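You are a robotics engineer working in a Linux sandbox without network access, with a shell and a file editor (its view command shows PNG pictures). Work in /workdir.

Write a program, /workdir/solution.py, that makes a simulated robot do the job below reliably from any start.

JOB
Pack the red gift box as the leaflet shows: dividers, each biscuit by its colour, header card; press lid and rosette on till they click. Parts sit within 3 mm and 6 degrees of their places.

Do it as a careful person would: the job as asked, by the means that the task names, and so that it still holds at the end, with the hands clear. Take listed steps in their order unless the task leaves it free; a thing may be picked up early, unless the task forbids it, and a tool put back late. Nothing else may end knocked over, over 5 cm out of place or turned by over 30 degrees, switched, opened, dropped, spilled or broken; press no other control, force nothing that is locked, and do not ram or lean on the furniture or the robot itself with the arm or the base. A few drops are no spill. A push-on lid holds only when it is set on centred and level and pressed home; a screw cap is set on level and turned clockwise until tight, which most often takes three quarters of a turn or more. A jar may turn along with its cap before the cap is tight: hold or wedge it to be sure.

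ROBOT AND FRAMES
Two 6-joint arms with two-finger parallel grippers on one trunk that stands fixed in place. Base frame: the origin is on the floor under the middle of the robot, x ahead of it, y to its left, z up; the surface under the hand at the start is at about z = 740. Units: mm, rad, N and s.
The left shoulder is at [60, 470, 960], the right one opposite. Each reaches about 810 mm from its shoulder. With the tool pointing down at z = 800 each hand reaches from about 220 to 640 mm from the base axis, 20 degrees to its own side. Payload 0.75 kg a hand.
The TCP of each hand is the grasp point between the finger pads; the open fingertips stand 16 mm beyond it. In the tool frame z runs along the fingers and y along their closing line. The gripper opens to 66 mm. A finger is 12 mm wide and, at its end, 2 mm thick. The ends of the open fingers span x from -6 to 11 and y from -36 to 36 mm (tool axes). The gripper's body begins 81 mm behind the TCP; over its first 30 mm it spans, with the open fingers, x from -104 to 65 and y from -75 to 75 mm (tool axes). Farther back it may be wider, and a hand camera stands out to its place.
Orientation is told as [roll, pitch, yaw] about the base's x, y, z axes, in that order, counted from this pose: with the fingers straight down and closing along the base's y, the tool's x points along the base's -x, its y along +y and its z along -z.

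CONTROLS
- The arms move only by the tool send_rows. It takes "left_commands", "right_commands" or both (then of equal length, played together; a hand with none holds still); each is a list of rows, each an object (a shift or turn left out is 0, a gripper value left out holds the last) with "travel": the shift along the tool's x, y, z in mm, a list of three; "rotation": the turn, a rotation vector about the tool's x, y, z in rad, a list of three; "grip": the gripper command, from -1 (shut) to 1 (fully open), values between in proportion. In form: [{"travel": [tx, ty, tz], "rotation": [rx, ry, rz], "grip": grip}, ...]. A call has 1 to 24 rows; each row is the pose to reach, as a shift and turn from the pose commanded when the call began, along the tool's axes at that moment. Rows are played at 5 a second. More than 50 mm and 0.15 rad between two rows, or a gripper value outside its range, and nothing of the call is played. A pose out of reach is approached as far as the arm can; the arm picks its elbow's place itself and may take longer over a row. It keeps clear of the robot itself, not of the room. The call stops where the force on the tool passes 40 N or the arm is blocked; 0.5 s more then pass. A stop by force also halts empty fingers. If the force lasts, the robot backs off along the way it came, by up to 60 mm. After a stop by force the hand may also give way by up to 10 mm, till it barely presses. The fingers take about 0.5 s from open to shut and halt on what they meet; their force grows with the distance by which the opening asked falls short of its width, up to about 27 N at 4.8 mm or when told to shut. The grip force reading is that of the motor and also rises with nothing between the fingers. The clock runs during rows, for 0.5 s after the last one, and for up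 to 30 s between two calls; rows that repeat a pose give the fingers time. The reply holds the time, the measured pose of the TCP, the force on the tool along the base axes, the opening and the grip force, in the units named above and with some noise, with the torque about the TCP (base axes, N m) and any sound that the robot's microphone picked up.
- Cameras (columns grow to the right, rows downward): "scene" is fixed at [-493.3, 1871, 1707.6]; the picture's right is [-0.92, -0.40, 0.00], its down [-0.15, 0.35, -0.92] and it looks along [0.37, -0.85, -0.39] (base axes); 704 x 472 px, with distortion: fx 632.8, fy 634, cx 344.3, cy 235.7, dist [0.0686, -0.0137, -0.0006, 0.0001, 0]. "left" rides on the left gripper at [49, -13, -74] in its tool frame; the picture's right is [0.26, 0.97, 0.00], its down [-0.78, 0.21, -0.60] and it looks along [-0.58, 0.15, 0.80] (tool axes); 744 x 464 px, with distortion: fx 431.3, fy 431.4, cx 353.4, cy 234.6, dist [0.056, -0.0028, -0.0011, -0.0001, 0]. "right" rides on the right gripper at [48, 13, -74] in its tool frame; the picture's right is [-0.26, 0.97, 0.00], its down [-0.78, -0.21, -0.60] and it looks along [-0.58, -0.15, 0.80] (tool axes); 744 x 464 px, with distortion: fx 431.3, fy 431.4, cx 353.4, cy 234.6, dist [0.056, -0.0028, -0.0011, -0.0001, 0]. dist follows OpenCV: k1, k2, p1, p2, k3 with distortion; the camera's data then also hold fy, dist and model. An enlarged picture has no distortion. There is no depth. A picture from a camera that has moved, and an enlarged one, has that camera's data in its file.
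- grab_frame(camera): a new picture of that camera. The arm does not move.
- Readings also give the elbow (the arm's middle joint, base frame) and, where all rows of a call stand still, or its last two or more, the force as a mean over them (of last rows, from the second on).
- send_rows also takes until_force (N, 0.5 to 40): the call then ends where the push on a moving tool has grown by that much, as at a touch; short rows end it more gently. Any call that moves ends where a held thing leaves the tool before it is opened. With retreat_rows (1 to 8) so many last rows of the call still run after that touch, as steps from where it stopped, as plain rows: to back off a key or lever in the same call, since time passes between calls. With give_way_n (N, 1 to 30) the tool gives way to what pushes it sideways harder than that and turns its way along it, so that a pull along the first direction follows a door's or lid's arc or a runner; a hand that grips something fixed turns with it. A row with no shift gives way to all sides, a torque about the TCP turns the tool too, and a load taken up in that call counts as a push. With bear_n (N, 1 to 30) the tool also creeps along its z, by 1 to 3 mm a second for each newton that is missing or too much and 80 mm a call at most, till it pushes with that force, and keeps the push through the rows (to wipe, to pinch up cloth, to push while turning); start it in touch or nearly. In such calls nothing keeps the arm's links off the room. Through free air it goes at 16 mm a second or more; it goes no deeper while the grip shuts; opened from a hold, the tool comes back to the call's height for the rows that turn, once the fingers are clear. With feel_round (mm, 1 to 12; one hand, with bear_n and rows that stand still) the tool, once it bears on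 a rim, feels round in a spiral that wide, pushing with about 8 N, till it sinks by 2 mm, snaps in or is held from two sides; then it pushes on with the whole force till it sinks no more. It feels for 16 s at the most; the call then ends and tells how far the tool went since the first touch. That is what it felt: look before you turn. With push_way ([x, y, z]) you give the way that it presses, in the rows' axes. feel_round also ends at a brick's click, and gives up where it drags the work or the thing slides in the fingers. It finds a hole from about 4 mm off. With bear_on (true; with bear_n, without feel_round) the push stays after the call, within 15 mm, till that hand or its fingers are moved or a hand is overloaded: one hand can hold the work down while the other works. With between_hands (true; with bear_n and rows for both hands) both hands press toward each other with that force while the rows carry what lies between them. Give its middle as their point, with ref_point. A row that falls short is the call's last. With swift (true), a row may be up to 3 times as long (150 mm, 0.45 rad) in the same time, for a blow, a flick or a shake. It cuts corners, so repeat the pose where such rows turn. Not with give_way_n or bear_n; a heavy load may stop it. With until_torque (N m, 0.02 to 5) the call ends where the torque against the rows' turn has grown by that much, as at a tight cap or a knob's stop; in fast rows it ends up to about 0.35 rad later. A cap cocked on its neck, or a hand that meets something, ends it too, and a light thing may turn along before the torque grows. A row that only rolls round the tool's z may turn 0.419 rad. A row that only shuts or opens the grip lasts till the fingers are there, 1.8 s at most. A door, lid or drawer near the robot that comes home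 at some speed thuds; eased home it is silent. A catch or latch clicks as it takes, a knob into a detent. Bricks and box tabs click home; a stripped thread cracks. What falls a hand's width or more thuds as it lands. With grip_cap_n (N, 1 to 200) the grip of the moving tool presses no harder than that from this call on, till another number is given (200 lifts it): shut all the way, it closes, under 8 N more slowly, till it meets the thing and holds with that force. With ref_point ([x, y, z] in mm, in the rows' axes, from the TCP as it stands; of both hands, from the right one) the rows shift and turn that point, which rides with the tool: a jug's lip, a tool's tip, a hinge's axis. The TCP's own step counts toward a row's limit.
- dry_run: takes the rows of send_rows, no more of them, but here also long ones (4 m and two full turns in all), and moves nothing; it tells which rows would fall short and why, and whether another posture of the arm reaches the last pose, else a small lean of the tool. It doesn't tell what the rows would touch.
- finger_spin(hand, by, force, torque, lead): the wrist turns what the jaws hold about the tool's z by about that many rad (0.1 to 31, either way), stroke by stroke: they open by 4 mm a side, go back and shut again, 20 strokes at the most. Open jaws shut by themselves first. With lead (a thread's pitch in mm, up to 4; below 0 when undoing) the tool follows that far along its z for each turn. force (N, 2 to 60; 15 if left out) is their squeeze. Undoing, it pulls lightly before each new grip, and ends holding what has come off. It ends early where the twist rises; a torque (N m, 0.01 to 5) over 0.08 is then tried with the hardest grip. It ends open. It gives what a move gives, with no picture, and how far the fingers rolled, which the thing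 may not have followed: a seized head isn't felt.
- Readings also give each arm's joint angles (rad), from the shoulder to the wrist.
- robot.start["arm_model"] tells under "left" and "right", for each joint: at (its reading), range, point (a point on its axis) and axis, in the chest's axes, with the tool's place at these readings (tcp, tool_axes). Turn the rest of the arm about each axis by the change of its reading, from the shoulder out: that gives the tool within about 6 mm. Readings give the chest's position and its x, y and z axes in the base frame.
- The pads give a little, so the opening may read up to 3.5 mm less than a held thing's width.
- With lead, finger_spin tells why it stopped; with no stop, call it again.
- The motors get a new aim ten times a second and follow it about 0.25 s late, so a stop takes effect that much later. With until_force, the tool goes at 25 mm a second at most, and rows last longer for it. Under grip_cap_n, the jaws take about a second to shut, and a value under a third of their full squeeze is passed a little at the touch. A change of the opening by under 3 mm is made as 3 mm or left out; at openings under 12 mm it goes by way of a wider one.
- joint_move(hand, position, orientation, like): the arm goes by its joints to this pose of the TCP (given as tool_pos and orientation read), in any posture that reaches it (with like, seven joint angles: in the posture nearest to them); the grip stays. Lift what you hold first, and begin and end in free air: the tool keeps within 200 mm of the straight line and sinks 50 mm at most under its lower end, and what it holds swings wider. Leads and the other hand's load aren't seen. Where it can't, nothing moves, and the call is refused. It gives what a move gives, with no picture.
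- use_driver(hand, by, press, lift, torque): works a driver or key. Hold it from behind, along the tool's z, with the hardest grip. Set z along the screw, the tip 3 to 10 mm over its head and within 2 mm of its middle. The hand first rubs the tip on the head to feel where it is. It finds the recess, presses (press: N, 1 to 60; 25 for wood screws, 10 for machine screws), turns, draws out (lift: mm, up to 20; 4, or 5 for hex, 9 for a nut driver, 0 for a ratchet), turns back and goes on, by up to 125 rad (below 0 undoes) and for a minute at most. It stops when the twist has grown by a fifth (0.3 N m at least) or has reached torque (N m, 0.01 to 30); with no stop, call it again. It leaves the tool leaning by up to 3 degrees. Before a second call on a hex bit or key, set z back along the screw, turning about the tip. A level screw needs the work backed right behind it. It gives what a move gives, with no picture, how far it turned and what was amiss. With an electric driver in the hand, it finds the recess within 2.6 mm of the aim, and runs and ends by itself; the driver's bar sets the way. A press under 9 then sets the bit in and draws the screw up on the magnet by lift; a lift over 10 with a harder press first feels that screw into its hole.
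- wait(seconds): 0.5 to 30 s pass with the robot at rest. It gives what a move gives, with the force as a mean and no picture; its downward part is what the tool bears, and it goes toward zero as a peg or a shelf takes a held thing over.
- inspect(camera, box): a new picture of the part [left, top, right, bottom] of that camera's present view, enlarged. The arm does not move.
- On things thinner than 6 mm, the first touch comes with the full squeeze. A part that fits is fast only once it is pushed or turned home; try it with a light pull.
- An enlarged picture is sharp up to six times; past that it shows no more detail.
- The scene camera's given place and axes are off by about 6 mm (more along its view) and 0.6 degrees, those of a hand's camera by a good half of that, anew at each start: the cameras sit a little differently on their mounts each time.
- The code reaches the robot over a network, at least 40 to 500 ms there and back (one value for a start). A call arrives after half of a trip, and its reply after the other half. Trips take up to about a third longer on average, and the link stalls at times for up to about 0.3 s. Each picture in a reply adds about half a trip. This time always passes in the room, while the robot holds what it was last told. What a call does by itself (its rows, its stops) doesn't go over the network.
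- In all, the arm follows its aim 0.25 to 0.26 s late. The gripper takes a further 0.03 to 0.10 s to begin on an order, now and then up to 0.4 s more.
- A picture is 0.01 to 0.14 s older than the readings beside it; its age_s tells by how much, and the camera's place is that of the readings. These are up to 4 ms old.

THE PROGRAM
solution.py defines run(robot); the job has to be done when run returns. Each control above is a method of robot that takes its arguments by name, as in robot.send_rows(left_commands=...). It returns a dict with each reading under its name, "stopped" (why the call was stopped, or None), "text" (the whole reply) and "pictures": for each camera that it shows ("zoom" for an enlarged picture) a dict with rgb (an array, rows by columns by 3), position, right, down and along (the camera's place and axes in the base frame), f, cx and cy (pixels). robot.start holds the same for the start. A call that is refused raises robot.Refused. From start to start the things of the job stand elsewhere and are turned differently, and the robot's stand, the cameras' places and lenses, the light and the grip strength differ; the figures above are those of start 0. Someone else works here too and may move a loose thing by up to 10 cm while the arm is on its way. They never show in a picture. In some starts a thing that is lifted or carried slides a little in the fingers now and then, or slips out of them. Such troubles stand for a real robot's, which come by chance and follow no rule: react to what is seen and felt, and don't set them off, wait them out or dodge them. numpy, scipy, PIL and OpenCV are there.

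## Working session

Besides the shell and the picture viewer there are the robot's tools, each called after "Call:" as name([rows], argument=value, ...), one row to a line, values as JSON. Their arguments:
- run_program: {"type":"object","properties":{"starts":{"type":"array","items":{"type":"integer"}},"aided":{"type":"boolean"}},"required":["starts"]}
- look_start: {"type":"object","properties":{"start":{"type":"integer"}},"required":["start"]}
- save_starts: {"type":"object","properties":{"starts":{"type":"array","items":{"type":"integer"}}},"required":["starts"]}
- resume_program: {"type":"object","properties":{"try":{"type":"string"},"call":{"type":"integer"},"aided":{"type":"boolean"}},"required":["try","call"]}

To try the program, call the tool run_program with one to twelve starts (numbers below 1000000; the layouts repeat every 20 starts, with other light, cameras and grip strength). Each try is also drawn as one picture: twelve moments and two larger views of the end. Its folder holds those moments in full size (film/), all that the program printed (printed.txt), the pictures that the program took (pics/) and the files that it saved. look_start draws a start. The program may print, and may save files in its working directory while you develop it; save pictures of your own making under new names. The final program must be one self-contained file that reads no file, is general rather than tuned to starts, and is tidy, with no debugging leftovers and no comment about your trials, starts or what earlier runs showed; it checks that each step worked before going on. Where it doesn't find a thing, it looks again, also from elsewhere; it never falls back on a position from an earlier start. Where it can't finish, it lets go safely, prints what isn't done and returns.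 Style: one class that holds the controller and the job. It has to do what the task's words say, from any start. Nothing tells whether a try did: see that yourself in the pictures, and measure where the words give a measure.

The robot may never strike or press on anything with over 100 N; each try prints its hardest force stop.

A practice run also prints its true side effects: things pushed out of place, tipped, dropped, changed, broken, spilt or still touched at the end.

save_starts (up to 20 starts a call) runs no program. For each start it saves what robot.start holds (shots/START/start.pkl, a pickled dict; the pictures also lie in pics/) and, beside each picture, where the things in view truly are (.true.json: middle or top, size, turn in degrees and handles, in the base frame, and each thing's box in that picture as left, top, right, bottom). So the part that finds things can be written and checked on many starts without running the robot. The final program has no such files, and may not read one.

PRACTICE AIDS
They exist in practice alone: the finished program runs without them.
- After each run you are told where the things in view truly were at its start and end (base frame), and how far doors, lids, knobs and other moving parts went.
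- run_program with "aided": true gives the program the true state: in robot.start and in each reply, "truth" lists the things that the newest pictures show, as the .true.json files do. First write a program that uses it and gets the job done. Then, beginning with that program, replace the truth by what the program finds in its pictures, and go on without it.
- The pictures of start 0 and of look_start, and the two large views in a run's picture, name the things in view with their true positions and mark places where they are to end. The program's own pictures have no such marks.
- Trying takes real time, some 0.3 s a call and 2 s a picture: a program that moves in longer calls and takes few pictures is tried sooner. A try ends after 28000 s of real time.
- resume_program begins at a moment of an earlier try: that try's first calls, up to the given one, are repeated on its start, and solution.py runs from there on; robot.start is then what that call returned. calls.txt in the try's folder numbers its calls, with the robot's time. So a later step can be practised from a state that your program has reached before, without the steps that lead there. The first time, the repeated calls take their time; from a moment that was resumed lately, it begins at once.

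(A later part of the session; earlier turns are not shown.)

```bash
cd /workdir; cat src/arm.py src/job1.py
```

```text
# ---------------------------------------------------------------- the arms

JOINTS = [0, 1, 3, 4, 5, 6]
WRIST_REACH = 599.0
FRICTION = np.array([0.003, 0.0195, 0.0075, 0.003, 0.004, 0.004])
SAG = np.array([-4.8e-5, -2.0e-5])


def read_pose(reply, name):
    axes = Rotation.from_euler("xyz", reply[name + "_orientation"]).as_matrix() @ DOWN
    return pose(reply[name + "_tool_pos"], axes)


def make_arm(start, name, first):
    """An arm's links and its state; its calibration begins at this index of the belief."""
    model = start["arm_model"][name]
    _, shoulder, _, elbow, _, wrist, _ = np.array(model["point"])
    chest = pose(start["chest position"], Rotation.from_matrix(np.transpose(start["chest axes"])).as_matrix())
    upper, outward = elbow - shoulder, unit((wrist - shoulder) * (1, 1, 0))
    lens = make_view(start["pictures"][name])
    return Record(name=name, side=np.sign(shoulder[1]), base=chest @ pose(shoulder), upper=np.linalg.norm(upper),
                  fore=np.linalg.norm(wrist - elbow), hand=np.linalg.norm(model["tcp"] - wrist),
                  bend=np.arctan2(upper @ outward, upper[2]) - model["at"][1], limits=np.array(model["range"])[JOINTS],
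                  offsets=slice(first, first + 6), shift=slice(first + 6, first + 9),
                  mounting=slice(first + 9, first + 15), flex=slice(first + 15, first + 21),
                  mount=inverse(read_pose(start, name)) @ lens.read, lens=lens,
                  lead=np.array([FRICTION, -FRICTION]), aim=None, joints=None, gap=None, held=None,
                  stopped=True, parked=False, balance=np.ones(3))


def forward(arm, joints):
    """The tool's pose as it is read at these joint angles."""
    upper, fore = joints[1] + arm.bend, joints[1] + joints[2]
    waist = about(Z, joints[0])
    axes = waist @ about(Y, fore) @ about(Z, joints[3]) @ about(Y, joints[4]) @ about(Z, joints[5])
    wrist = waist @ (arm.upper * np.array([np.sin(upper), 0, np.cos(upper)])
                     + arm.fore * np.array([np.sin(fore), 0, np.cos(fore)]))
    return arm.base @ pose(wrist + arm.hand * axes[:, 2], axes)


def backward(arm, tool, reach=WRIST_REACH):
    """The joint angles at which this pose is read, or None beyond the reach."""
    local = inverse(arm.base) @ tool
    wrist = local[:3, 3] - arm.hand * local[:3, 2]
    span = np.linalg.norm(wrist)
    if not 150 < span <= reach:
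        return None
    waist, polar = np.arctan2(wrist[1], wrist[0]), np.arccos(wrist[2] / span)
    upper = polar - np.arccos(min(1.0, (arm.upper ** 2 + span ** 2 - arm.fore ** 2) / (2 * arm.upper * span)))
    fore = polar + np.arccos(min(1.0, (arm.fore ** 2 + span ** 2 - arm.upper ** 2) / (2 * arm.fore * span)))
    rest = (about(Z, waist) @ about(Y, fore)).T @ local[:3, :3]
    return np.array([waist, upper - arm.bend, fore - upper + arm.bend, np.arctan2(rest[1, 2], rest[0, 2]),
                     np.arccos(np.clip(rest[2, 2], -1, 1)), np.arctan2(rest[2, 1], -rest[2, 0])])


def jacobian(arm, joints):
    """Shift and turn of the tool, in base axes, for each joint."""
    tool = forward(arm, joints)
    return np.column_stack([difference(forward(arm, joints + step), tool) / 1e-5 for step in 1e-5 * np.eye(6)])


def sag(arm, joints):
    """How far the command stands from a joint that rests in the middle of its friction."""
    tool = forward(arm, joints)
    radius = np.linalg.norm((tool[:3, 3] - 120 * tool[:3, 2] - arm.base[:3, 3])[:2])
    levers = np.array([radius, radius - arm.upper * np.sin(joints[1] + arm.bend)])
    return np.r_[0, SAG * levers, 0, 0, 0]


# ---------------------------------------------------------------- room for the hands

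def wire(*corners, spacing=14.0):
    """Points along the lines that join these corners."""
    corners = np.array(corners, float)
    return np.vstack([np.linspace(a, b, int(np.linalg.norm(b - a) / spacing) + 2)[:-1]
                      for a, b in zip(corners, corners[1:])] + [corners[-1:]])


def hand_points(gap):
    """Points on the fingers, the rail, the housing and the camera, in the tool's frame."""
    half = gap / 2
    side = np.vstack([wire((-1, half + 2, 16), (-7, half + 9, 0), (-29, half + 27, -48), spacing=6.0),
                      wire((9, half + 2, 16), (12, half + 9, 0), (17, half + 18, -20), (28, half + 27, -45), spacing=6.0),
                      wire((-1, half, 16), (-29, half + 3, -48)), wire((9, half, 16), (28, half + 3, -45)),
                      wire((-25, 0, -68), (-25, 77, -68), (25, 77, -68), (25, 0, -68)),
                      wire((-25, 0, -104), (-25, 77, -104), (25, 77, -104), (25, 0, -104), spacing=25.0),
                      wire((-85, 23, -85), (-108, 23, -97), (-106, 23, -135), spacing=25.0),
                      [(52, 8, -62), (52, 23, -62), (66, 8, -76), (66, 23, -76), (28, 28, -200), (-28, 28, -200)]])
    return np.vstack([side, side * (1, -1, 1)])


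def arm_points(arm, joints):
    """A few points on the hand and the forearm."""
    tool = forward(arm, joints)
    polar = joints[1] + arm.bend
    elbow = carry(arm.base, about(Z, joints[0]) @ (arm.upper * np.array([np.sin(polar), 0, np.cos(polar)])))
    hand = carry(tool, [(0, 30, 10), (0, -30, 10), (0, 45, -40), (0, -45, -40), (0, 65, -85), (0, -65, -85),
                        (0, 0, -85), (45, 0, -75), (-45, 0, -110), (-90, 0, -110), (0, 0, -145)])
    return np.vstack([hand, wire(tool[:3, 3] - arm.hand * tool[:3, 2], elbow, spacing=50.0)])


def block(frame, half, middle=(0, 0, 0)):
    return inverse(frame @ pose(middle)), np.array(half, float)


def clearance(points, blocks):
    """Least distance of the points from the blocks; below zero inside one."""
    least = np.inf
    for into, half in blocks:
        beyond = np.abs(carry(into, points)) - half
        least = min(least, np.min(np.linalg.norm(np.maximum(beyond, 0), axis=1) + np.minimum(beyond.max(1), 0)))
    return least


def hand_axes(yaw, tilt=0.0):
    """The fingers point down, then swing forward by the tilt, away from the hand's camera."""
    return about(Z, yaw) @ about(Y, -tilt) @ DOWN


# ---------------------------------------------------------------- the controller and the job

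ARM_DOUBT = np.r_[0.015, 0.008, 0.01, 0.04, 0.04, 0.04, 8, 8, 4, 2.5, 2.5, 5, [0.005] * 3]
FLEX = np.r_[[0.7] * 3, [0.0025] * 3]
READING = np.r_[[0.25] * 3, [0.0007] * 3]
BOX_STATE = slice(42, 45)
FULL_OPENING = 66.0


class GiftBoxPacker:
    """Packs the gift box. Poses are true ones in the base frame, unless they are called read."""

    def __init__(self, robot):
        self.robot = robot
        self.left, self.right = self.arms = make_arm(robot.start, "left", 0), make_arm(robot.start, "right", 21)
        self.state = np.zeros(45)
        self.doubt = np.diag(np.r_[ARM_DOUBT, FLEX, ARM_DOUBT, FLEX, 25, 25, 0.08] ** 2)
        self.box_guess = None
        self.parts = []
        self.take(robot.start)

    # ------------------------------------------------------------ readings and belief

    def take(self, reply):
        """Notes a reply's readings. What was known of an arm's flex fades as the arm moves on."""
        for arm in self.arms:
            joints = backward(arm, read_pose(reply, arm.name), np.inf)
            moved = 0.0 if arm.joints is None else np.sum(np.abs(joints - arm.joints))
            if moved > 0.004:
                kept = np.exp(-moved)
                self.state[arm.flex] *= kept
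                self.doubt[arm.flex] *= kept
                self.doubt[:, arm.flex] *= kept
                self.doubt[arm.flex, arm.flex] += np.diag((1 - kept ** 2) * FLEX ** 2 + READING ** 2)
            arm.joints, arm.gap = joints, reply[arm.name + "_finger_gap"]
        return reply

    def other(self, arm):
        return self.left if arm is self.right else self.right

    def tool(self, arm, joints=None, state=None):
        joints = arm.joints if joints is None else joints
        state = self.state if state is None else state
        return shifted(forward(arm, joints + state[arm.offsets]), state[arm.shift]) @ twist(state[arm.flex])

    def mount(self, arm, state=None):
        return arm.mount @ twist((self.state if state is None else state)[arm.mounting])

    def box(self, state=None):
        x, y, yaw = (self.state if state is None else state)[BOX_STATE]
        return self.box_guess @ pose((x, y, 0), about(Z, yaw))

    def joints_for(self, arm, tool, reach=WRIST_REACH):
        """The readings at which the tool truly has this pose, or None."""
        joints = backward(arm, shifted(tool @ inverse(twist(self.state[arm.flex])), -self.state[arm.shift]), reach)
        if joints is None:
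            return None
        joints = joints - self.state[arm.offsets]
        within = np.all(joints > arm.limits[:, 0] + 0.08) and np.all(joints < arm.limits[:, 1] - 0.08)
        return joints if within and joints[4] > 0.2 and abs(joints[3]) < 2.0 else None

    # ------------------------------------------------------------ moving

    def synchronise(self, arm):
        """Makes the commanded pose known, by commanding one outright. For free air only."""
        aim = forward(arm, arm.joints + sag(arm, arm.joints))
        angles = Rotation.from_matrix(aim[:3, :3] @ DOWN).as_euler("xyz")
        self.take(self.robot.joint_move(hand=arm.name, position=aim[:3, 3].tolist(), orientation=angles.tolist()))
        arm.aim, arm.stopped = aim, False

    def play(self, arm, commands, **options):
        """Sends joint commands as rows. Tells whether they all ran."""
        for first in range(0, len(commands), 20):
            aims = [forward(arm, command) for command in commands[first:first + 20]]
            steps = [inverse(arm.aim) @ aim for aim in aims]
            rows = [{"travel": step[:3, 3].tolist(), "rotation": turn_vector(step).tolist()} for step in steps]
            reply = self.take(self.robot.send_rows(**{arm.name + "_commands": rows}, **options))
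            if reply["stopped"]:
                arm.aim, arm.stopped = forward(arm, arm.joints + sag(arm, arm.joints)), True
                return False
            arm.aim = aims[-1]
        return True

    def follow(self, arm, waypoints, pace=30.0, free=True):
        """Moves through joint angles, pace mm a row. Each command leads its joint by the joint's friction."""
        path = [arm.joints]
        for goal in waypoints:
            change = jacobian(arm, (path[-1] + goal) / 2) @ (goal - path[-1])
            count = max(1.1 * np.linalg.norm(change[:3]) / pace, 1.15 * np.linalg.norm(change[3:]) / 0.11,
                        np.max(np.abs(goal - path[-1])) / 0.11)
            path += list(np.linspace(path[-1], goal, int(count) + 2)[1:])
        path.insert(-1, 0.2 * path[-2] + 0.8 * path[-1]) if len(path) > 2 else None
        commands, way, since = [], np.zeros(6), path[0].copy()
        for before, joints in zip(path, path[1:]):
            now = np.where(np.abs(joints - before) > 1e-4, np.sign(joints - before), way)
            since, way = np.where(now != way, before, since), now
            run = np.abs(joints - since)
            lead = np.where(way > 0, *arm.lead) * np.where(run < 5e-4, 0, 0.8 + 0.2 * np.minimum(run / 0.01, 1))
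            commands.append(joints + sag(arm, joints) + lead)
        goal = path[-1]
        if not self.play(arm, commands + [commands[-1]] * 2 + [goal + sag(arm, goal) + arm.lead.mean(0)]):
            return False
        if free:
            change = np.clip(0.3 * (goal - arm.joints), -0.002, 0.002) * (run > 0.002)
            arm.lead += change * np.array([way > 0, way < 0])
        return True

    def slide(self, arm, goal, pace=15.0, free=True):
        """Moves the tool along a straight line."""
        start = self.tool(arm)
        count = int(np.linalg.norm(difference(goal, start) * (1, 1, 1, 150, 150, 150)) / pace) + 1
        path = [self.joints_for(arm, blend(start, goal, (i + 1) / count), WRIST_REACH + 4) for i in range(count)]
        if any(joints is None for joints in path):
            raise RuntimeError(f"the {arm.name} arm cannot reach along its way")
        return self.follow(arm, path, 1.2 * pace, free)

    def settle(self, arm, goal, side=0.5, height=1.5, yaw=0.004, tilt=0.015, free=True):
        """Corrects the tool's pose till it is within these bounds, sparing the joints that stick the most."""
        bounds = np.array([side, side, height, tilt, tilt, yaw])
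        for _ in range(7):
            error = difference(goal, self.tool(arm)) / bounds
            if np.max(np.abs(error)) < 1:
                return True
            slopes = jacobian(arm, arm.joints) / bounds[:, None]
            for used in ([0, 3, 4, 5], [0, 1, 3, 4, 5], [0, 1, 2, 3, 4, 5]):
                step, part = np.zeros(6), slopes[:, used]
                step[used] = np.linalg.solve(part.T @ part + np.eye(len(used)) / 0.04 ** 2, part.T @ error)
                if np.max(np.abs(error - slopes @ step)) < 0.6:
                    break
            if not self.follow(arm, [arm.joints + step], 10.0, free):
                return False
        return np.max(np.abs(difference(goal, self.tool(arm)) / bounds)) < 2

    def set_opening(self, arm, gap, **options):
        grip = float(np.clip(2 * gap / FULL_OPENING - 1, -1, 1))
        self.take(self.robot.send_rows(**{arm.name + "_commands": [{"grip": grip}]}, **options))

    # ------------------------------------------------------------ keeping clear

    def obstacles(self, without=()):
        """Blocks round the table and all that is known to stand on it."""
        blocks = [block(pose(), (2000, 2000, 100), (0, 0, TABLE - 100))]
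        if self.box_guess is not None:
            box = self.box()
            blocks.append(block(box, (*BOX.half, BOX.height)))
            blocks.append(block(box @ pose((115, 0, 0), about(Y, 0.5)), (40, 160, 120), (40, 0, 110)))
        return blocks

    def body(self, arm):
        """Points on the hand and on what it holds, in the tool's frame."""
        return hand_points(arm.gap)

    def room(self, arm, joints, body, blocks):
        """How much room the hand has at these joint angles."""
        other = self.other(arm)
        apart = cdist(arm_points(arm, joints), arm_points(other, other.joints)).min() - 70
        return min(apart, clearance(carry(self.tool(arm, joints), body), blocks))

    def route(self, arm, goal, margin=25.0):
        """Joint angles to pass on the way to the goal, so that the hand keeps clear; or None."""
        body, blocks = self.body(arm), self.obstacles()
        ends = [arm.joints, goal]
        rooms = [self.room(arm, joints, body, blocks) for joints in ends]
        places = [self.tool(arm, joints)[:3, 3] for joints in ends]

        def clear(first, second):
            for joints in np.linspace(first, second, int(np.max(np.abs(second - first) * (1, 1, 1, .4, .4, .25)) / 0.03) + 2):
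                place = self.tool(arm, joints)[:3, 3]
                needed = min(margin, *(room - 2 + 0.2 * np.linalg.norm(place - end) for room, end in zip(rooms, places)))
                if self.room(arm, joints, body, blocks) < needed:
                    return False
            return True

        def drawn(joints, rise, back):
            tool = self.tool(arm, joints)
            inward = unit((arm.base[:3, 3] - tool[:3, 3]) * (1, 1, 0))
            return self.joints_for(arm, shifted(tool, rise * Z + back * inward))

        if clear(*ends):
            return [goal]
        for rise, back in ((30, 10), (60, 20), (100, 40), (60, 100), (150, 80), (120, 200), (200, 200)):
            first, last = (drawn(joints, rise, back) for joints in ends)
            for vias in ([first], [last], [first, last]):
                way = [arm.joints, *vias, goal]
                if all(joints is not None for joints in vias) and all(map(clear, way, way[1:])):
                    return way[1:]
        return None

    def go(self, arm, tool):
        """Takes the tool to a pose through free air."""
        if arm.stopped:
            self.synchronise(arm)
        goal = self.joints_for(arm, tool)
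        way = None if goal is None else self.route(arm, goal)
        if way is None and goal is not None and not self.other(arm).parked:
            self.park(self.other(arm))
            way = self.route(arm, goal)
        if way is None:
            raise RuntimeError(f"the {arm.name} arm finds no clear way")
        arm.parked = False
        if not self.follow(arm, way, 25.0 if arm.held else 32.0):
            raise RuntimeError(f"the {arm.name} arm met something on its way")

    def park(self, arm):
        if not arm.parked:
            arm.parked = True
            self.go(arm, pose((340, arm.side * 420, TABLE + 220), hand_axes(0.0)))
            arm.parked = True

    # ------------------------------------------------------------ looking

    def snap(self, arm, points=None):
        """A picture of the hand's camera; with points, enlarged on them."""
        height, width = arm.lens.rgb.shape[:2]
        frame = np.array([0, 0, width, height])
        if points is not None:
            pixels = project(arm.lens, carry(inverse(self.tool(arm) @ self.mount(arm)), points))
            low, high = (np.clip(bound, 0, frame[2:]) for bound in (pixels.min(0), pixels.max(0)))
            size = frame[2:] * np.clip(np.max((high - low + 30) / frame[2:]), 0.3, 1.0)
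            corner = np.clip((low + high - size) / 2, 0, frame[2:] - size)
            frame = np.r_[corner, corner + size]
        reply = self.robot.inspect(camera=arm.name, box=[int(value) for value in frame])
        view = make_view(reply["pictures"]["zoom"], arm.balance)
        view.arm, view.joints, view.gap = arm, arm.joints, arm.gap
        view.camera = self.tool(arm) @ self.mount(arm)
        return view

    def camera(self, view, state=None):
        return self.tool(view.arm, view.joints, state) @ self.mount(view.arm, state)

    def vantage(self, arm, target, distance, azimuth, slant, aside=0.45, margin=30.0):
        """A tool pose whose camera sees the target about this far away, towards this azimuth and this far off the vertical.

        The target appears aside of the fingers' direction by that angle.
        """
        body, blocks = self.body(arm), self.obstacles()
        eye = self.mount(arm)[:3, 3]
        options = itertools.product((0, 0.25, -0.25, 0.5, -0.5, 0.9, -0.9, 1.4, -1.4), (0, 0.15, -0.15, 0.3, -0.3, 0.5, 0.7),
                                    (1, 1.15, 1.35, 1.6))
        for swing, lean, scale in sorted(options, key=lambda o: o[0] ** 2 + 4 * o[1] ** 2 + 3 * (o[2] - 1) ** 2):
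            axes = hand_axes(azimuth + swing, slant + lean - aside)
            ahead = eye * (1, 0, 1) + scale * distance * np.array([-np.sin(aside), 0, np.cos(aside)])
            tool = pose(target - axes @ ahead, axes)
            joints = self.joints_for(arm, tool, WRIST_REACH - 8)
            if joints is not None and self.room(arm, joints, body, blocks) > margin:
                return tool
        return None

    def bearing(self, arm, place):
        offset = np.asarray(place)[:2] - arm.base[:2, 3]
        return np.arctan2(offset[1], offset[0])

    def adopt(self, result):
        self.state, self.doubt = result.values[:45], result.doubt[:45, :45]

    # ------------------------------------------------------------ calibration

    def calibrate_camera(self, arm):
        """Finds the camera's place on the hand from the fingers, and its colour cast from the table."""
        views = []
        for gap in (36.0, FULL_OPENING):
            self.set_opening(arm, gap)
            views.append(self.snap(arm))
        result = fit(lambda state: [(view, finger_outline(view.gap), inverse(self.mount(arm, state))) for view in views],
                     self.state, self.doubt, (12, 8, 5, 3, 1.5, 0.7))
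        if result.hits.min() < 45:
            return False
        self.adopt(result)
        self.doubt[arm.mounting, arm.mounting] += np.diag(np.r_[[0.15] * 3, [0.002] * 3] ** 2)
        arm.balance = arm.balance * white_balance(views[-1].rgb)
        return True

    def sight_box(self, view, reaches):
        """Corrects the belief by the box's outline in a picture. Tells whether it was seen."""
        result = fit(lambda state: [(view, box_outline, inverse(self.camera(view, state)) @ self.box(state))],
                     self.state, self.doubt, reaches)
        seen = result.hits[0] > max(50, 0.45 * result.expected[0]) and result.strain < 60
        if seen:
            self.adopt(result)
        return seen

    def find_box(self):
        """Looks where the first pictures show most red, then from place to place, till the box's outline fits."""
        views = [make_view(picture) for picture in self.robot.start["pictures"].values()]
        for view in views:
            view.camera = view.read
        arm = self.right
        for place in (spot_box(views)[0][:2, 3], (450, -100), (450, 100), (450, -300), (600, 0), (300, 0)):
            for _ in range(2):
                tool = self.vantage(arm, np.r_[place, TABLE + 30], 340, 0.4, 0.5)
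                if tool is None:
                    break
                self.go(arm, tool)
                view = self.snap(arm)
                self.box_guess, score = spot_box([view])
                if score > 0.45 and self.sight_box(view, (20, 12, 8, 4, 2, 1)):
                    return
                place, self.box_guess = self.box_guess[:2, 3], None
                if score < 0.1:
                    break
        raise RuntimeError("the box was not found")

    def calibrate_arm(self, arm):
        """Finds the errors of the arm's readings by looking at the box from several sides."""
        middle = carry(self.box(), (0, 0, 30))
        seen = 0
        for swing, slant, distance in ((0, 0.5, 320), (0.9, 0.4, 270), (-0.9, 0.4, 270), (-0.4, 0.9, 260), (0.4, 0.3, 220),
                                       (0.4, 0.8, 300), (-0.5, 0.5, 320), (0, 0.6, 260)):
            tool = self.vantage(arm, middle, distance, self.bearing(arm, middle) - arm.side * swing, slant)
            if tool is not None:
                self.go(arm, tool)
                view = self.snap(arm)
                seen += self.sight_box(view, (25, 16, 10, 6, 3, 1.5, 1) if seen < 3 else (8, 4, 2, 1))
            if seen == 5:
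                return
        if seen < 3:
            raise RuntimeError(f"the {arm.name} arm could not be calibrated")

    def prepare(self):
        for arm in self.arms:
            self.synchronise(arm)
        for arm in self.arms:
            self.park(arm)
            for yaw in (0.6, -0.6, 1.2, None):
                if self.calibrate_camera(arm):
                    break
                if yaw is None:
                    raise RuntimeError(f"the {arm.name} camera does not show its fingers")
                self.go(arm, pose((380, arm.side * 300, TABLE + 200), hand_axes(yaw, -0.2)))
        self.find_box()
        for arm in (self.right, self.left):
            self.calibrate_arm(arm)
            self.park(arm)
```

```bash
cd /workdir; for f in tmp/build.py tmp/hooks.py tmp/exp2.py tmp/off.py tmp/mg.py tmp/t.py tmp/dev.py; do echo "## $f"; cat $f; done; cat runs/009_start12/dev.txt | head -60; ls runs runs/009_start12 | head -120
```

```text
## tmp/build.py
import sys,glob
parts=['geo','vis','things','arm']+sorted(f[13:-3] for f in glob.glob('/workdir/src/job*.py'))
s=''.join(open(f'/workdir/src/{p}.py').read() for p in parts)
if len(sys.argv)>1:
    s+=open('/workdir/tmp/hooks.py').read()
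    for f in sys.argv[1:]:
        s+='\n'+(open(f).read() if f.endswith('.py') else f)+'\n'
compile(s,'solution.py','exec')
open('/workdir/solution.py','w').write(s)
print(len(s.splitlines()),'lines')
## tmp/hooks.py


# ======== development hooks
import pickle, time, traceback, os, sys
np.set_printoptions(precision=2, suppress=True, linewidth=200)
DEV = Record(n=0, calls=0, views=[], job=None, t=0.0, truth=None, quiet=False)
_print = print
def print(*a, **k):
    if DEV.job is None: return _print(*a, **k)
    with open('dev.txt', 'a') as f: _print(*a, **k, file=f)
def draw(view, res=None):
    im = np.clip(view.rgb, 0, 255).astype(np.uint8)[:, :, ::-1].copy()
    for i, (v, outline, placed) in enumerate(res.items if res else []):
        if v is not view: continue
        for e in outline(inverse(placed)[:3, 3]):
            for p in project(v, carry(placed, e.points)):
                if abs(p).max() < 3000: cv2.circle(im, tuple(int(a) for a in p * 8), 6, (255, 255, 0), -1, cv2.LINE_AA, 3)
        for p, e in zip(res.matches[i].pixels, res.errors[i]):
            cv2.circle(im, tuple(int(a) for a in p * 8), 9, (0, 255, 0) if abs(e) < 1.2 else (255, 0, 255), -1, cv2.LINE_AA, 3)
    return im[::-1, ::-1]
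_fit = fit
def fit(*a, **k):
    r = _fit(*a, **k)
    vs = []
    for v, _, _ in r.items:
        if not any(v is w for w in vs): vs.append(v)
    f = sys._getframe(1); who = f.f_code.co_name + '<' + f.f_back.f_code.co_name
    if DEV.job is not None:
        for v in vs: cv2.imwrite('fit_%03d.jpg' % v.n, draw(v, r), [1, 85])
    if not DEV.quiet: print('   fit', who, [getattr(v, 'n', -1) for v in vs], 'hits', r.hits, 'of', r.expected, 'strain %.1f' % r.strain)
    return r
class Spy:
    def __init__(s, robot): s._r = robot; s.start = robot.start; s.Refused = robot.Refused
    def __getattr__(s, name):
        def call(**k):
            r = getattr(s._r, name)(**k); DEV.calls += 1; DEV.t = r.get('t', DEV.t)
            if r.get('truth'): DEV.truth = r['truth']
            DEV.last = r
            if r.get('stopped') or any(w in r['text'].lower() for w in ('sound', 'click', 'thud', 'short', 'hear')): print('   call', DEV.calls, name, 'stopped:', r.get('stopped'), '|', ' '.join(l for l in r['text'].splitlines() if not l.startswith(('left_', 'right_', 'chest', 't:')))[:300])
            return r
        return call
_snap = GiftBoxPacker.snap
def snap(self, arm, *a, **k):
    v = _snap(self, arm, *a, **k); v.n = DEV.n; DEV.n += 1
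    if DEV.job is not None:
        cv2.imwrite('view_%03d.png' % v.n, np.clip(v.rgb / arm.balance, 0, 255).round().astype(np.uint8)[:, :, ::-1])
        DEV.views.append(dict(n=v.n, arm=arm.name, joints=v.joints, gap=v.gap, focal=v.focal, centre=v.centre, balance=arm.balance, camera=v.camera,
                              call=DEV.calls, who=sys._getframe(1).f_code.co_name, truth=DEV.truth, state=dump(self)))
    return v
GiftBoxPacker.snap = snap
def dump(job):
    d = {k: v for k, v in vars(job).items() if k not in ('robot', 'album')}
    lens = [a.lens.rgb for a in job.arms]
    for a in job.arms: a.lens.rgb = None
    try: return pickle.dumps(d)
    finally:
        for a, l in zip(job.arms, lens): a.lens.rgb = l
def restore(job, blob):
    vars(job).update(pickle.loads(blob))
    for a in job.arms: a.lens.rgb = np.zeros((464, 744, 3), np.uint8)
MARKS = {}
def mark(job, name):
    MARKS[name] = (DEV.calls, dump(job)); print('== mark', name, 'call', DEV.calls, 't %.0f' % DEV.t, 'view', DEV.n, 'cpu %.0f' % time.process_time())
def dev_run(robot, body):
    job = DEV.job = GiftBoxPacker(Spy(robot))
    try: body(job)
    except Exception as e: print(traceback.format_exc()[-1500:]); _print('EXC', repr(e)[:150])
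    pickle.dump((DEV.views, MARKS), open('log.pkl', 'wb'))
    print('calls', DEV.calls, 'views', DEV.n, 'cpu %.0f' % time.process_time())
## tmp/exp2.py
def body(job):
    job.prepare(); mark(job,'prepared')
    print('box',job.box()[:3,3],np.degrees(yaw_of(job.box())))
    for a in job.arms: print(a.name,job.state[a.offsets]*57.3,job.state[a.shift],np.sqrt(np.diag(job.doubt))[a.offsets]*57.3,a.balance,a.lead.ravel()*1e3)
    for arm,spots in ((job.right,((300,-120),(330,-300),(330,-480),(520,-480),(520,-300),(640,-330))),(job.left,((300,20),(350,200),(350,400),(520,400),(520,200)))):
        for p in spots:
            t=job.vantage(arm,np.r_[p,760.],330,job.bearing(arm,p),0.3)
            if t is None: print('none',p); continue
            job.go(arm,t); v=job.snap(arm); job.sight_box(v,(4,2,1))
        job.park(arm)
    mark(job,'surveyed')
def run(robot): dev_run(robot,body)
## tmp/off.py
# offline helpers: load a dev run
import subprocess,glob,json
_p=['geo','vis','things','arm']+sorted(f[13:-3] for f in glob.glob('/workdir/src/job*.py'))
exec(compile(''.join(open(f'/workdir/src/{p}.py').read() for p in _p)+open('/workdir/tmp/hooks.py').read(),'lib','exec'))
_d=open('/workdir/tmp/dev.py').read()
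exec(_d[_d.index('def sheet'):_d.index('def views_of')]); exec(_d[_d.index('def ortho'):_d.index('def box_model')])
def load(run):
    V,M=pickle.load(open(f'/workdir/runs/{run}/log.pkl','rb')); return V,M
def job_at(blob):
    job=GiftBoxPacker.__new__(GiftBoxPacker); restore(job,blob); job.album=[]; return job
def get_view(run,d,job):
    rgb=cv2.imread(f'/workdir/runs/{run}/view_%03d.png'%d['n'])[:,:,::-1].astype(np.float32)*np.float32(d['balance'])
    v=Record(rgb=rgb,focal=d['focal'],centre=d['centre'],arm=getattr(job,d['arm']),joints=d['joints'],gap=d['gap'],n=d['n'],camera=d['camera'])
    return v
def move_to(job,v):
    r={}
    for a in job.arms:
        T=forward(a,v.joints if a is v.arm else a.joints); r[a.name+'_tool_pos']=T[:3,3]; r[a.name+'_orientation']=Rotation.from_matrix(T[:3,:3]@DOWN).as_euler('xyz'); r[a.name+'_finger_gap']=v.gap if a is v.arm else a.gap
    job.take(r); v.camera=job.camera(v)
## tmp/mg.py
import sys,cv2,numpy as np,os
# mg.py cols width rundir n1 n2 ... (fit overlay if there is one; prefix v for the plain view)
cols,w,run=int(sys.argv[1]),int(sys.argv[2]),sys.argv[3]; o=[]
for a in sys.argv[4:]:
    plain=a[0]=='v'; a=a.lstrip('v'); r=[int(x) for x in a.split('-')]
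    for n in range(r[0],r[-1]+1):
        f='runs/%s/fit_%03d.jpg'%(run,n)
        if os.path.exists(f) and not plain: im=cv2.imread(f)
        else:
            im=cv2.imread('runs/%s/view_%03d.png'%(run,n))
            if im is None: continue
            im=im[::-1,::-1]
        im=cv2.resize(im,(w,int(w*.62)),interpolation=cv2.INTER_AREA); cv2.putText(im,str(n),(4,16),0,0.55,(255,128,0),2); o.append(im)
while len(o)%cols: o.append(o[0]*0)
cv2.imwrite('tmp/a.jpg',np.vstack([np.hstack(o[i:i+cols]) for i in range(0,len(o),cols)]),[1,88])
## tmp/t.py
exec(open('tmp/off.py').read())
DEV.quiet=True
_f=fit
def fit(*a,**k):
    global R; R=_f(*a,**k); return R
for s in (0,6,7,12,13,17):
    run=f'009_start{s}'; V,M=load(run); job=job_at(V[4]['state']); o=[]; ims=[]; seen={'left':0,'right':0}
    for d in V[4:]:
        v=get_view(run,d,job); move_to(job,v)
        if d['n']==4: job.box_guess=spot_box([v])[0]
        p0=inverse(job.camera(v))@job.box()
        ok=job.sight_box(v,(25,16,10,6,3,1.5,1) if seen[d['arm']]<3 else (12,8,4,2,1)); seen[d['arm']]+=ok
        if R.expected[0]>60:
            o.append('%d:%d/%d s%.0f d%.1f'%(d['n'],R.hits[0],R.expected[0],R.strain,np.linalg.norm((R.items[0][2]-p0)[:3,3]))); ims.append(draw(v,R))
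    print(s,' '.join(o))
    for a in job.arms: print('   ',a.name,job.state[a.offsets]*57.3,job.state[a.shift],job.state[a.mounting][3:]*57.3)
    if s==12: sheet(ims[6:],3,650,flip=False)
## tmp/dev.py
import pickle,sys,glob,json,os
for _f in ('geo','vis'): exec(open('/workdir/src/%s.py'%_f).read())
np.set_printoptions(precision=2,suppress=True,linewidth=200)
def draw(view,items,res=None,k=1):
    im=np.clip(view.rgb,0,255).astype(np.uint8)[:,:,::-1].copy()
    if k!=1: im=cv2.resize(im,None,fx=k,fy=k,interpolation=cv2.INTER_CUBIC)
    for i,(v,outline,placed) in enumerate(items):
        if v is not view: continue
        for e in outline(inverse(placed)[:3,3]):
            for p in project(v,carry(placed,e.points)):
                if abs(p).max()<3000: cv2.circle(im,tuple(int(a) for a in ((p+.5)*k-.5)*8),6,(255,255,0),-1,cv2.LINE_AA,3)
        if res is not None and res.matches[i] is not None:
            for p,e in zip(res.matches[i].pixels,res.errors[i]):
                cv2.circle(im,tuple(int(a) for a in ((p+.5)*k-.5)*8),10,(0,255,0) if abs(e)<1.2 else (255,0,255),-1,cv2.LINE_AA,3)
    return im
def sheet(ims,cols,w,out='/workdir/tmp/a.jpg',flip=True,names=None):
    h=int(w*0.64);o=[]
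    for i,im in enumerate(ims):
        if flip: im=im[::-1,::-1]
        k=min(w/im.shape[1],h/im.shape[0]); im=cv2.resize(im,None,fx=k,fy=k,interpolation=cv2.INTER_AREA)
        c=np.zeros((h,w,3),np.uint8); c[:min(h,im.shape[0]),:min(w,im.shape[1])]=im[:h,:w]
        cv2.putText(c,str(names[i] if names else i),(4,16),0,0.55,(255,128,0),2); o.append(c)
    while len(o)%cols: o.append(np.zeros_like(o[0]))
    cv2.imwrite(out,np.vstack([np.hstack(o[i:i+cols]) for i in range(0,len(o),cols)]),[1,88])
def views_of(run):
    st,log=pickle.load(open(glob.glob('/workdir/runs/%03d_*/log.pkl'%run)[0],'rb'))
    V=[];last=st
    for n,t,a,r in log:
        if 'left_tool_pos' in r: last=r
        if n=='inspect':
            v=make_view(r['pictures']['zoom']); v.reading=last; v.cam=a['camera']; v.box=a['box']; v.tag=t; V.append(v)
    return st,V
sys.path.insert(0,'/workdir/tmp')
import kin as K
def qof(k,h,r): return k.ik(K.T(K.ori(*r[h+'_orientation']),r[h+'_tool_pos']),np.array(r[h+'_joint angles'])[K.J])
def ortho(view,cam,o,u,v,ur,vr,k=10,grid=5,gain=1):
    a=np.arange(ur[0],ur[1],1/k); b=np.arange(vr[1],vr[0],-1/k)
    A,B=np.meshgrid(a,b); P=np.array(o,float)+A[...,None]*np.array(u,float)+B[...,None]*np.array(v,float)
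    im=np.clip(sample(view.rgb,project(view,carry(inverse(cam),P)))*gain,0,255).astype(np.uint8)[:,:,::-1].copy()
    for t in range(int(np.ceil(ur[0])),int(ur[1])):
        x=int(round((t-ur[0])*k)); cv2.line(im,(x,0),(x,10 if t%grid==0 else 4),(255,255,0))
        if t%grid==0:
            cv2.putText(im,str(t),(x-8,22),0,0.4,(255,255,0))
            for s in range(int(np.ceil(vr[0])),int(vr[1])):
                if s%grid==0: cv2.circle(im,(x,int(round((vr[1]-s)*k))),1,(255,255,0),-1)
    for t in range(int(np.ceil(vr[0])),int(vr[1])):
        y=int(round((vr[1]-t)*k)); cv2.line(im,(0,y),(10 if t%grid==0 else 4,y),(255,255,0))
        if t%grid==0: cv2.putText(im,str(t),(12,y+4),0,0.4,(255,255,0))
    return im
def pack(rows,out='/workdir/tmp/a.jpg'):
    R=[]
    for r in rows:
        h=max(i.shape[0] for i in r); R.append(np.hstack([np.pad(i,((0,h-i.shape[0]+4),(0,4),(0,0))) for i in r]))
    w=max(i.shape[1] for i in R); cv2.imwrite(out,np.vstack([np.pad(i,((0,0),(0,w-i.shape[1]),(0,0))) for i in R]),[1,90])
def box_model(A=99,B=75,H=37.5,r=1.0):
    def f(eye):
        E=prism(eye,rectangle(B-r,A-r),Z,r,H-r,red_edge,r,trim=3)
        for e in E:
            m=~((e.points[:,0]>B-3)&(abs(e.points[:,1])<44))
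            e.points,e.along,e.outward=e.points[m],e.along[m],e.outward[m]
        return [e for e in E if len(e.points)]
    return f
def load_log(path):
    st,log=pickle.load(open(path+'/log.pkl','rb'))
    V=[];last=st
    for n,t,a,r in log:
        if 'left_tool_pos' in r: last=r
        if n=='inspect':
            v=make_view(r['pictures']['zoom']); v.reading=last; v.cam=a['camera']; v.box=a['box']; v.tag=t; V.append(v)
    return st,V
runs:
002_start1
003_start1
004_start1
005_start1
006_start1
007_start2
007_start4
007_start7
008_start1
008_start7
009_start0
009_start12
009_start13
009_start17
009_start6
009_start7

runs/009_start12:
calls.txt
film
film.png
fit_000.jpg
fit_001.jpg
fit_002.jpg
fit_003.jpg
fit_004.jpg
fit_005.jpg
fit_006.jpg
fit_007.jpg
fit_008.jpg
fit_009.jpg
fit_010.jpg
fit_011.jpg
fit_012.jpg
fit_013.jpg
fit_014.jpg
fit_015.jpg
fit_016.jpg
fit_017.jpg
fit_018.jpg
fit_019.jpg
fit_020.jpg
fit_021.jpg
fit_022.jpg
fit_023.jpg
fit_024.jpg
fit_025.jpg
log.pkl
pics
printed.txt
solution.py
view_000.png
view_001.png
view_002.png
view_003.png
view_004.png
view_005.png
view_006.png
view_007.png
view_008.png
view_009.png
view_010.png
view_011.png
view_012.png
view_013.png
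view_014.png
view_015.png
view_016.png
view_017.png
view_018.png
view_019.png
view_020.png
view_021.png
view_022.png
view_023.png
view_024.png
view_025.pngcat: runs/009_start12/dev.txt: No such file or directory
```

View /workdir/start0/pics/000_scene.png

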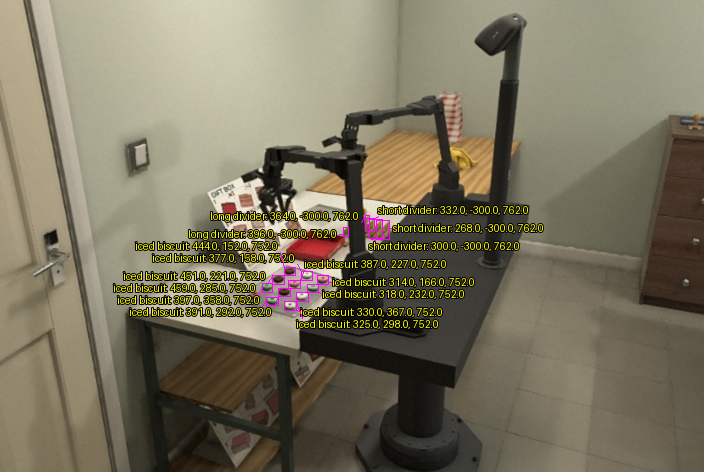

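```bash
cd /workdir; cat runs/009_start12/printed.txt | head -70; python tmp/mg.py 3 660 009_start12 v14-25
```

```text
   fit calibrate_camera<prepare [0, 1] hits [ 70 102] of [ 70 102] strain 3.0
   fit calibrate_camera<prepare [2, 3] hits [ 67 101] of [ 72 104] strain 5.2
   fit sight_box<find_box [4] hits [116] of [178] strain 1.9
   fit sight_box<calibrate_arm [5] hits [112] of [165] strain 0.7
   fit sight_box<calibrate_arm [6] hits [104] of [112] strain 2.3
   fit sight_box<calibrate_arm [7] hits [104] of [137] strain 1.3
   fit sight_box<calibrate_arm [8] hits [123] of [123] strain 1.2
   fit sight_box<calibrate_arm [9] hits [100] of [104] strain 1.4
   fit sight_box<calibrate_arm [10] hits [91] of [147] strain 4.5
   fit sight_box<calibrate_arm [11] hits [74] of [119] strain 28.4
   fit sight_box<calibrate_arm [12] hits [136] of [180] strain 18.5
   fit sight_box<calibrate_arm [13] hits [98] of [137] strain 6.6
   fit sight_box<calibrate_arm [14] hits [97] of [113] strain 5.9
== mark prepared call 39 t 74 view 15 cpu 4
box [ 500.44 -157.55  740.  ] -1.4451183011332436
left [ 0.74  0.02 -0.    0.15  0.04  4.84] [-0.95 -8.22  3.35] [0.49 0.3  0.39 0.14 0.26 0.37] [0.93 0.97 1.11] [  3.29  20.5    5.79   2.42   3.03   4.45  -3.15 -17.28  -6.65  -3.99  -3.95  -2.69]
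right [-0.7   0.11  0.03 -2.3  -0.33  0.89] [-0.63  9.5  -0.17] [0.52 0.24 0.31 0.11 0.23 0.36] [0.97 0.97 1.07] [  2.87  17.52   7.19   1.6    2.58   2.6   -3.15 -16.76  -6.14  -3.8   -2.9   -2.44]
   fit sight_box<body [15] hits [145] of [176] strain 0.6
   fit sight_box<body [16] hits [128] of [181] strain 1.2
   fit sight_box<body [17] hits [0] of [0] strain 0.0
   fit sight_box<body [18] hits [21] of [27] strain 1.5
   fit sight_box<body [19] hits [102] of [123] strain 3.5
   fit sight_box<body [20] hits [14] of [26] strain 0.7
   fit sight_box<body [21] hits [37] of [158] strain 2.3
   fit sight_box<body [22] hits [32] of [60] strain 3.7
   fit sight_box<body [23] hits [0] of [0] strain 0.0
   fit sight_box<body [24] hits [0] of [0] strain 0.0
   fit sight_box<body [25] hits [0] of [0] strain 0.0
== mark surveyed call 63 t 119 view 26 cpu 6
calls 63 views 26 cpu 6
```

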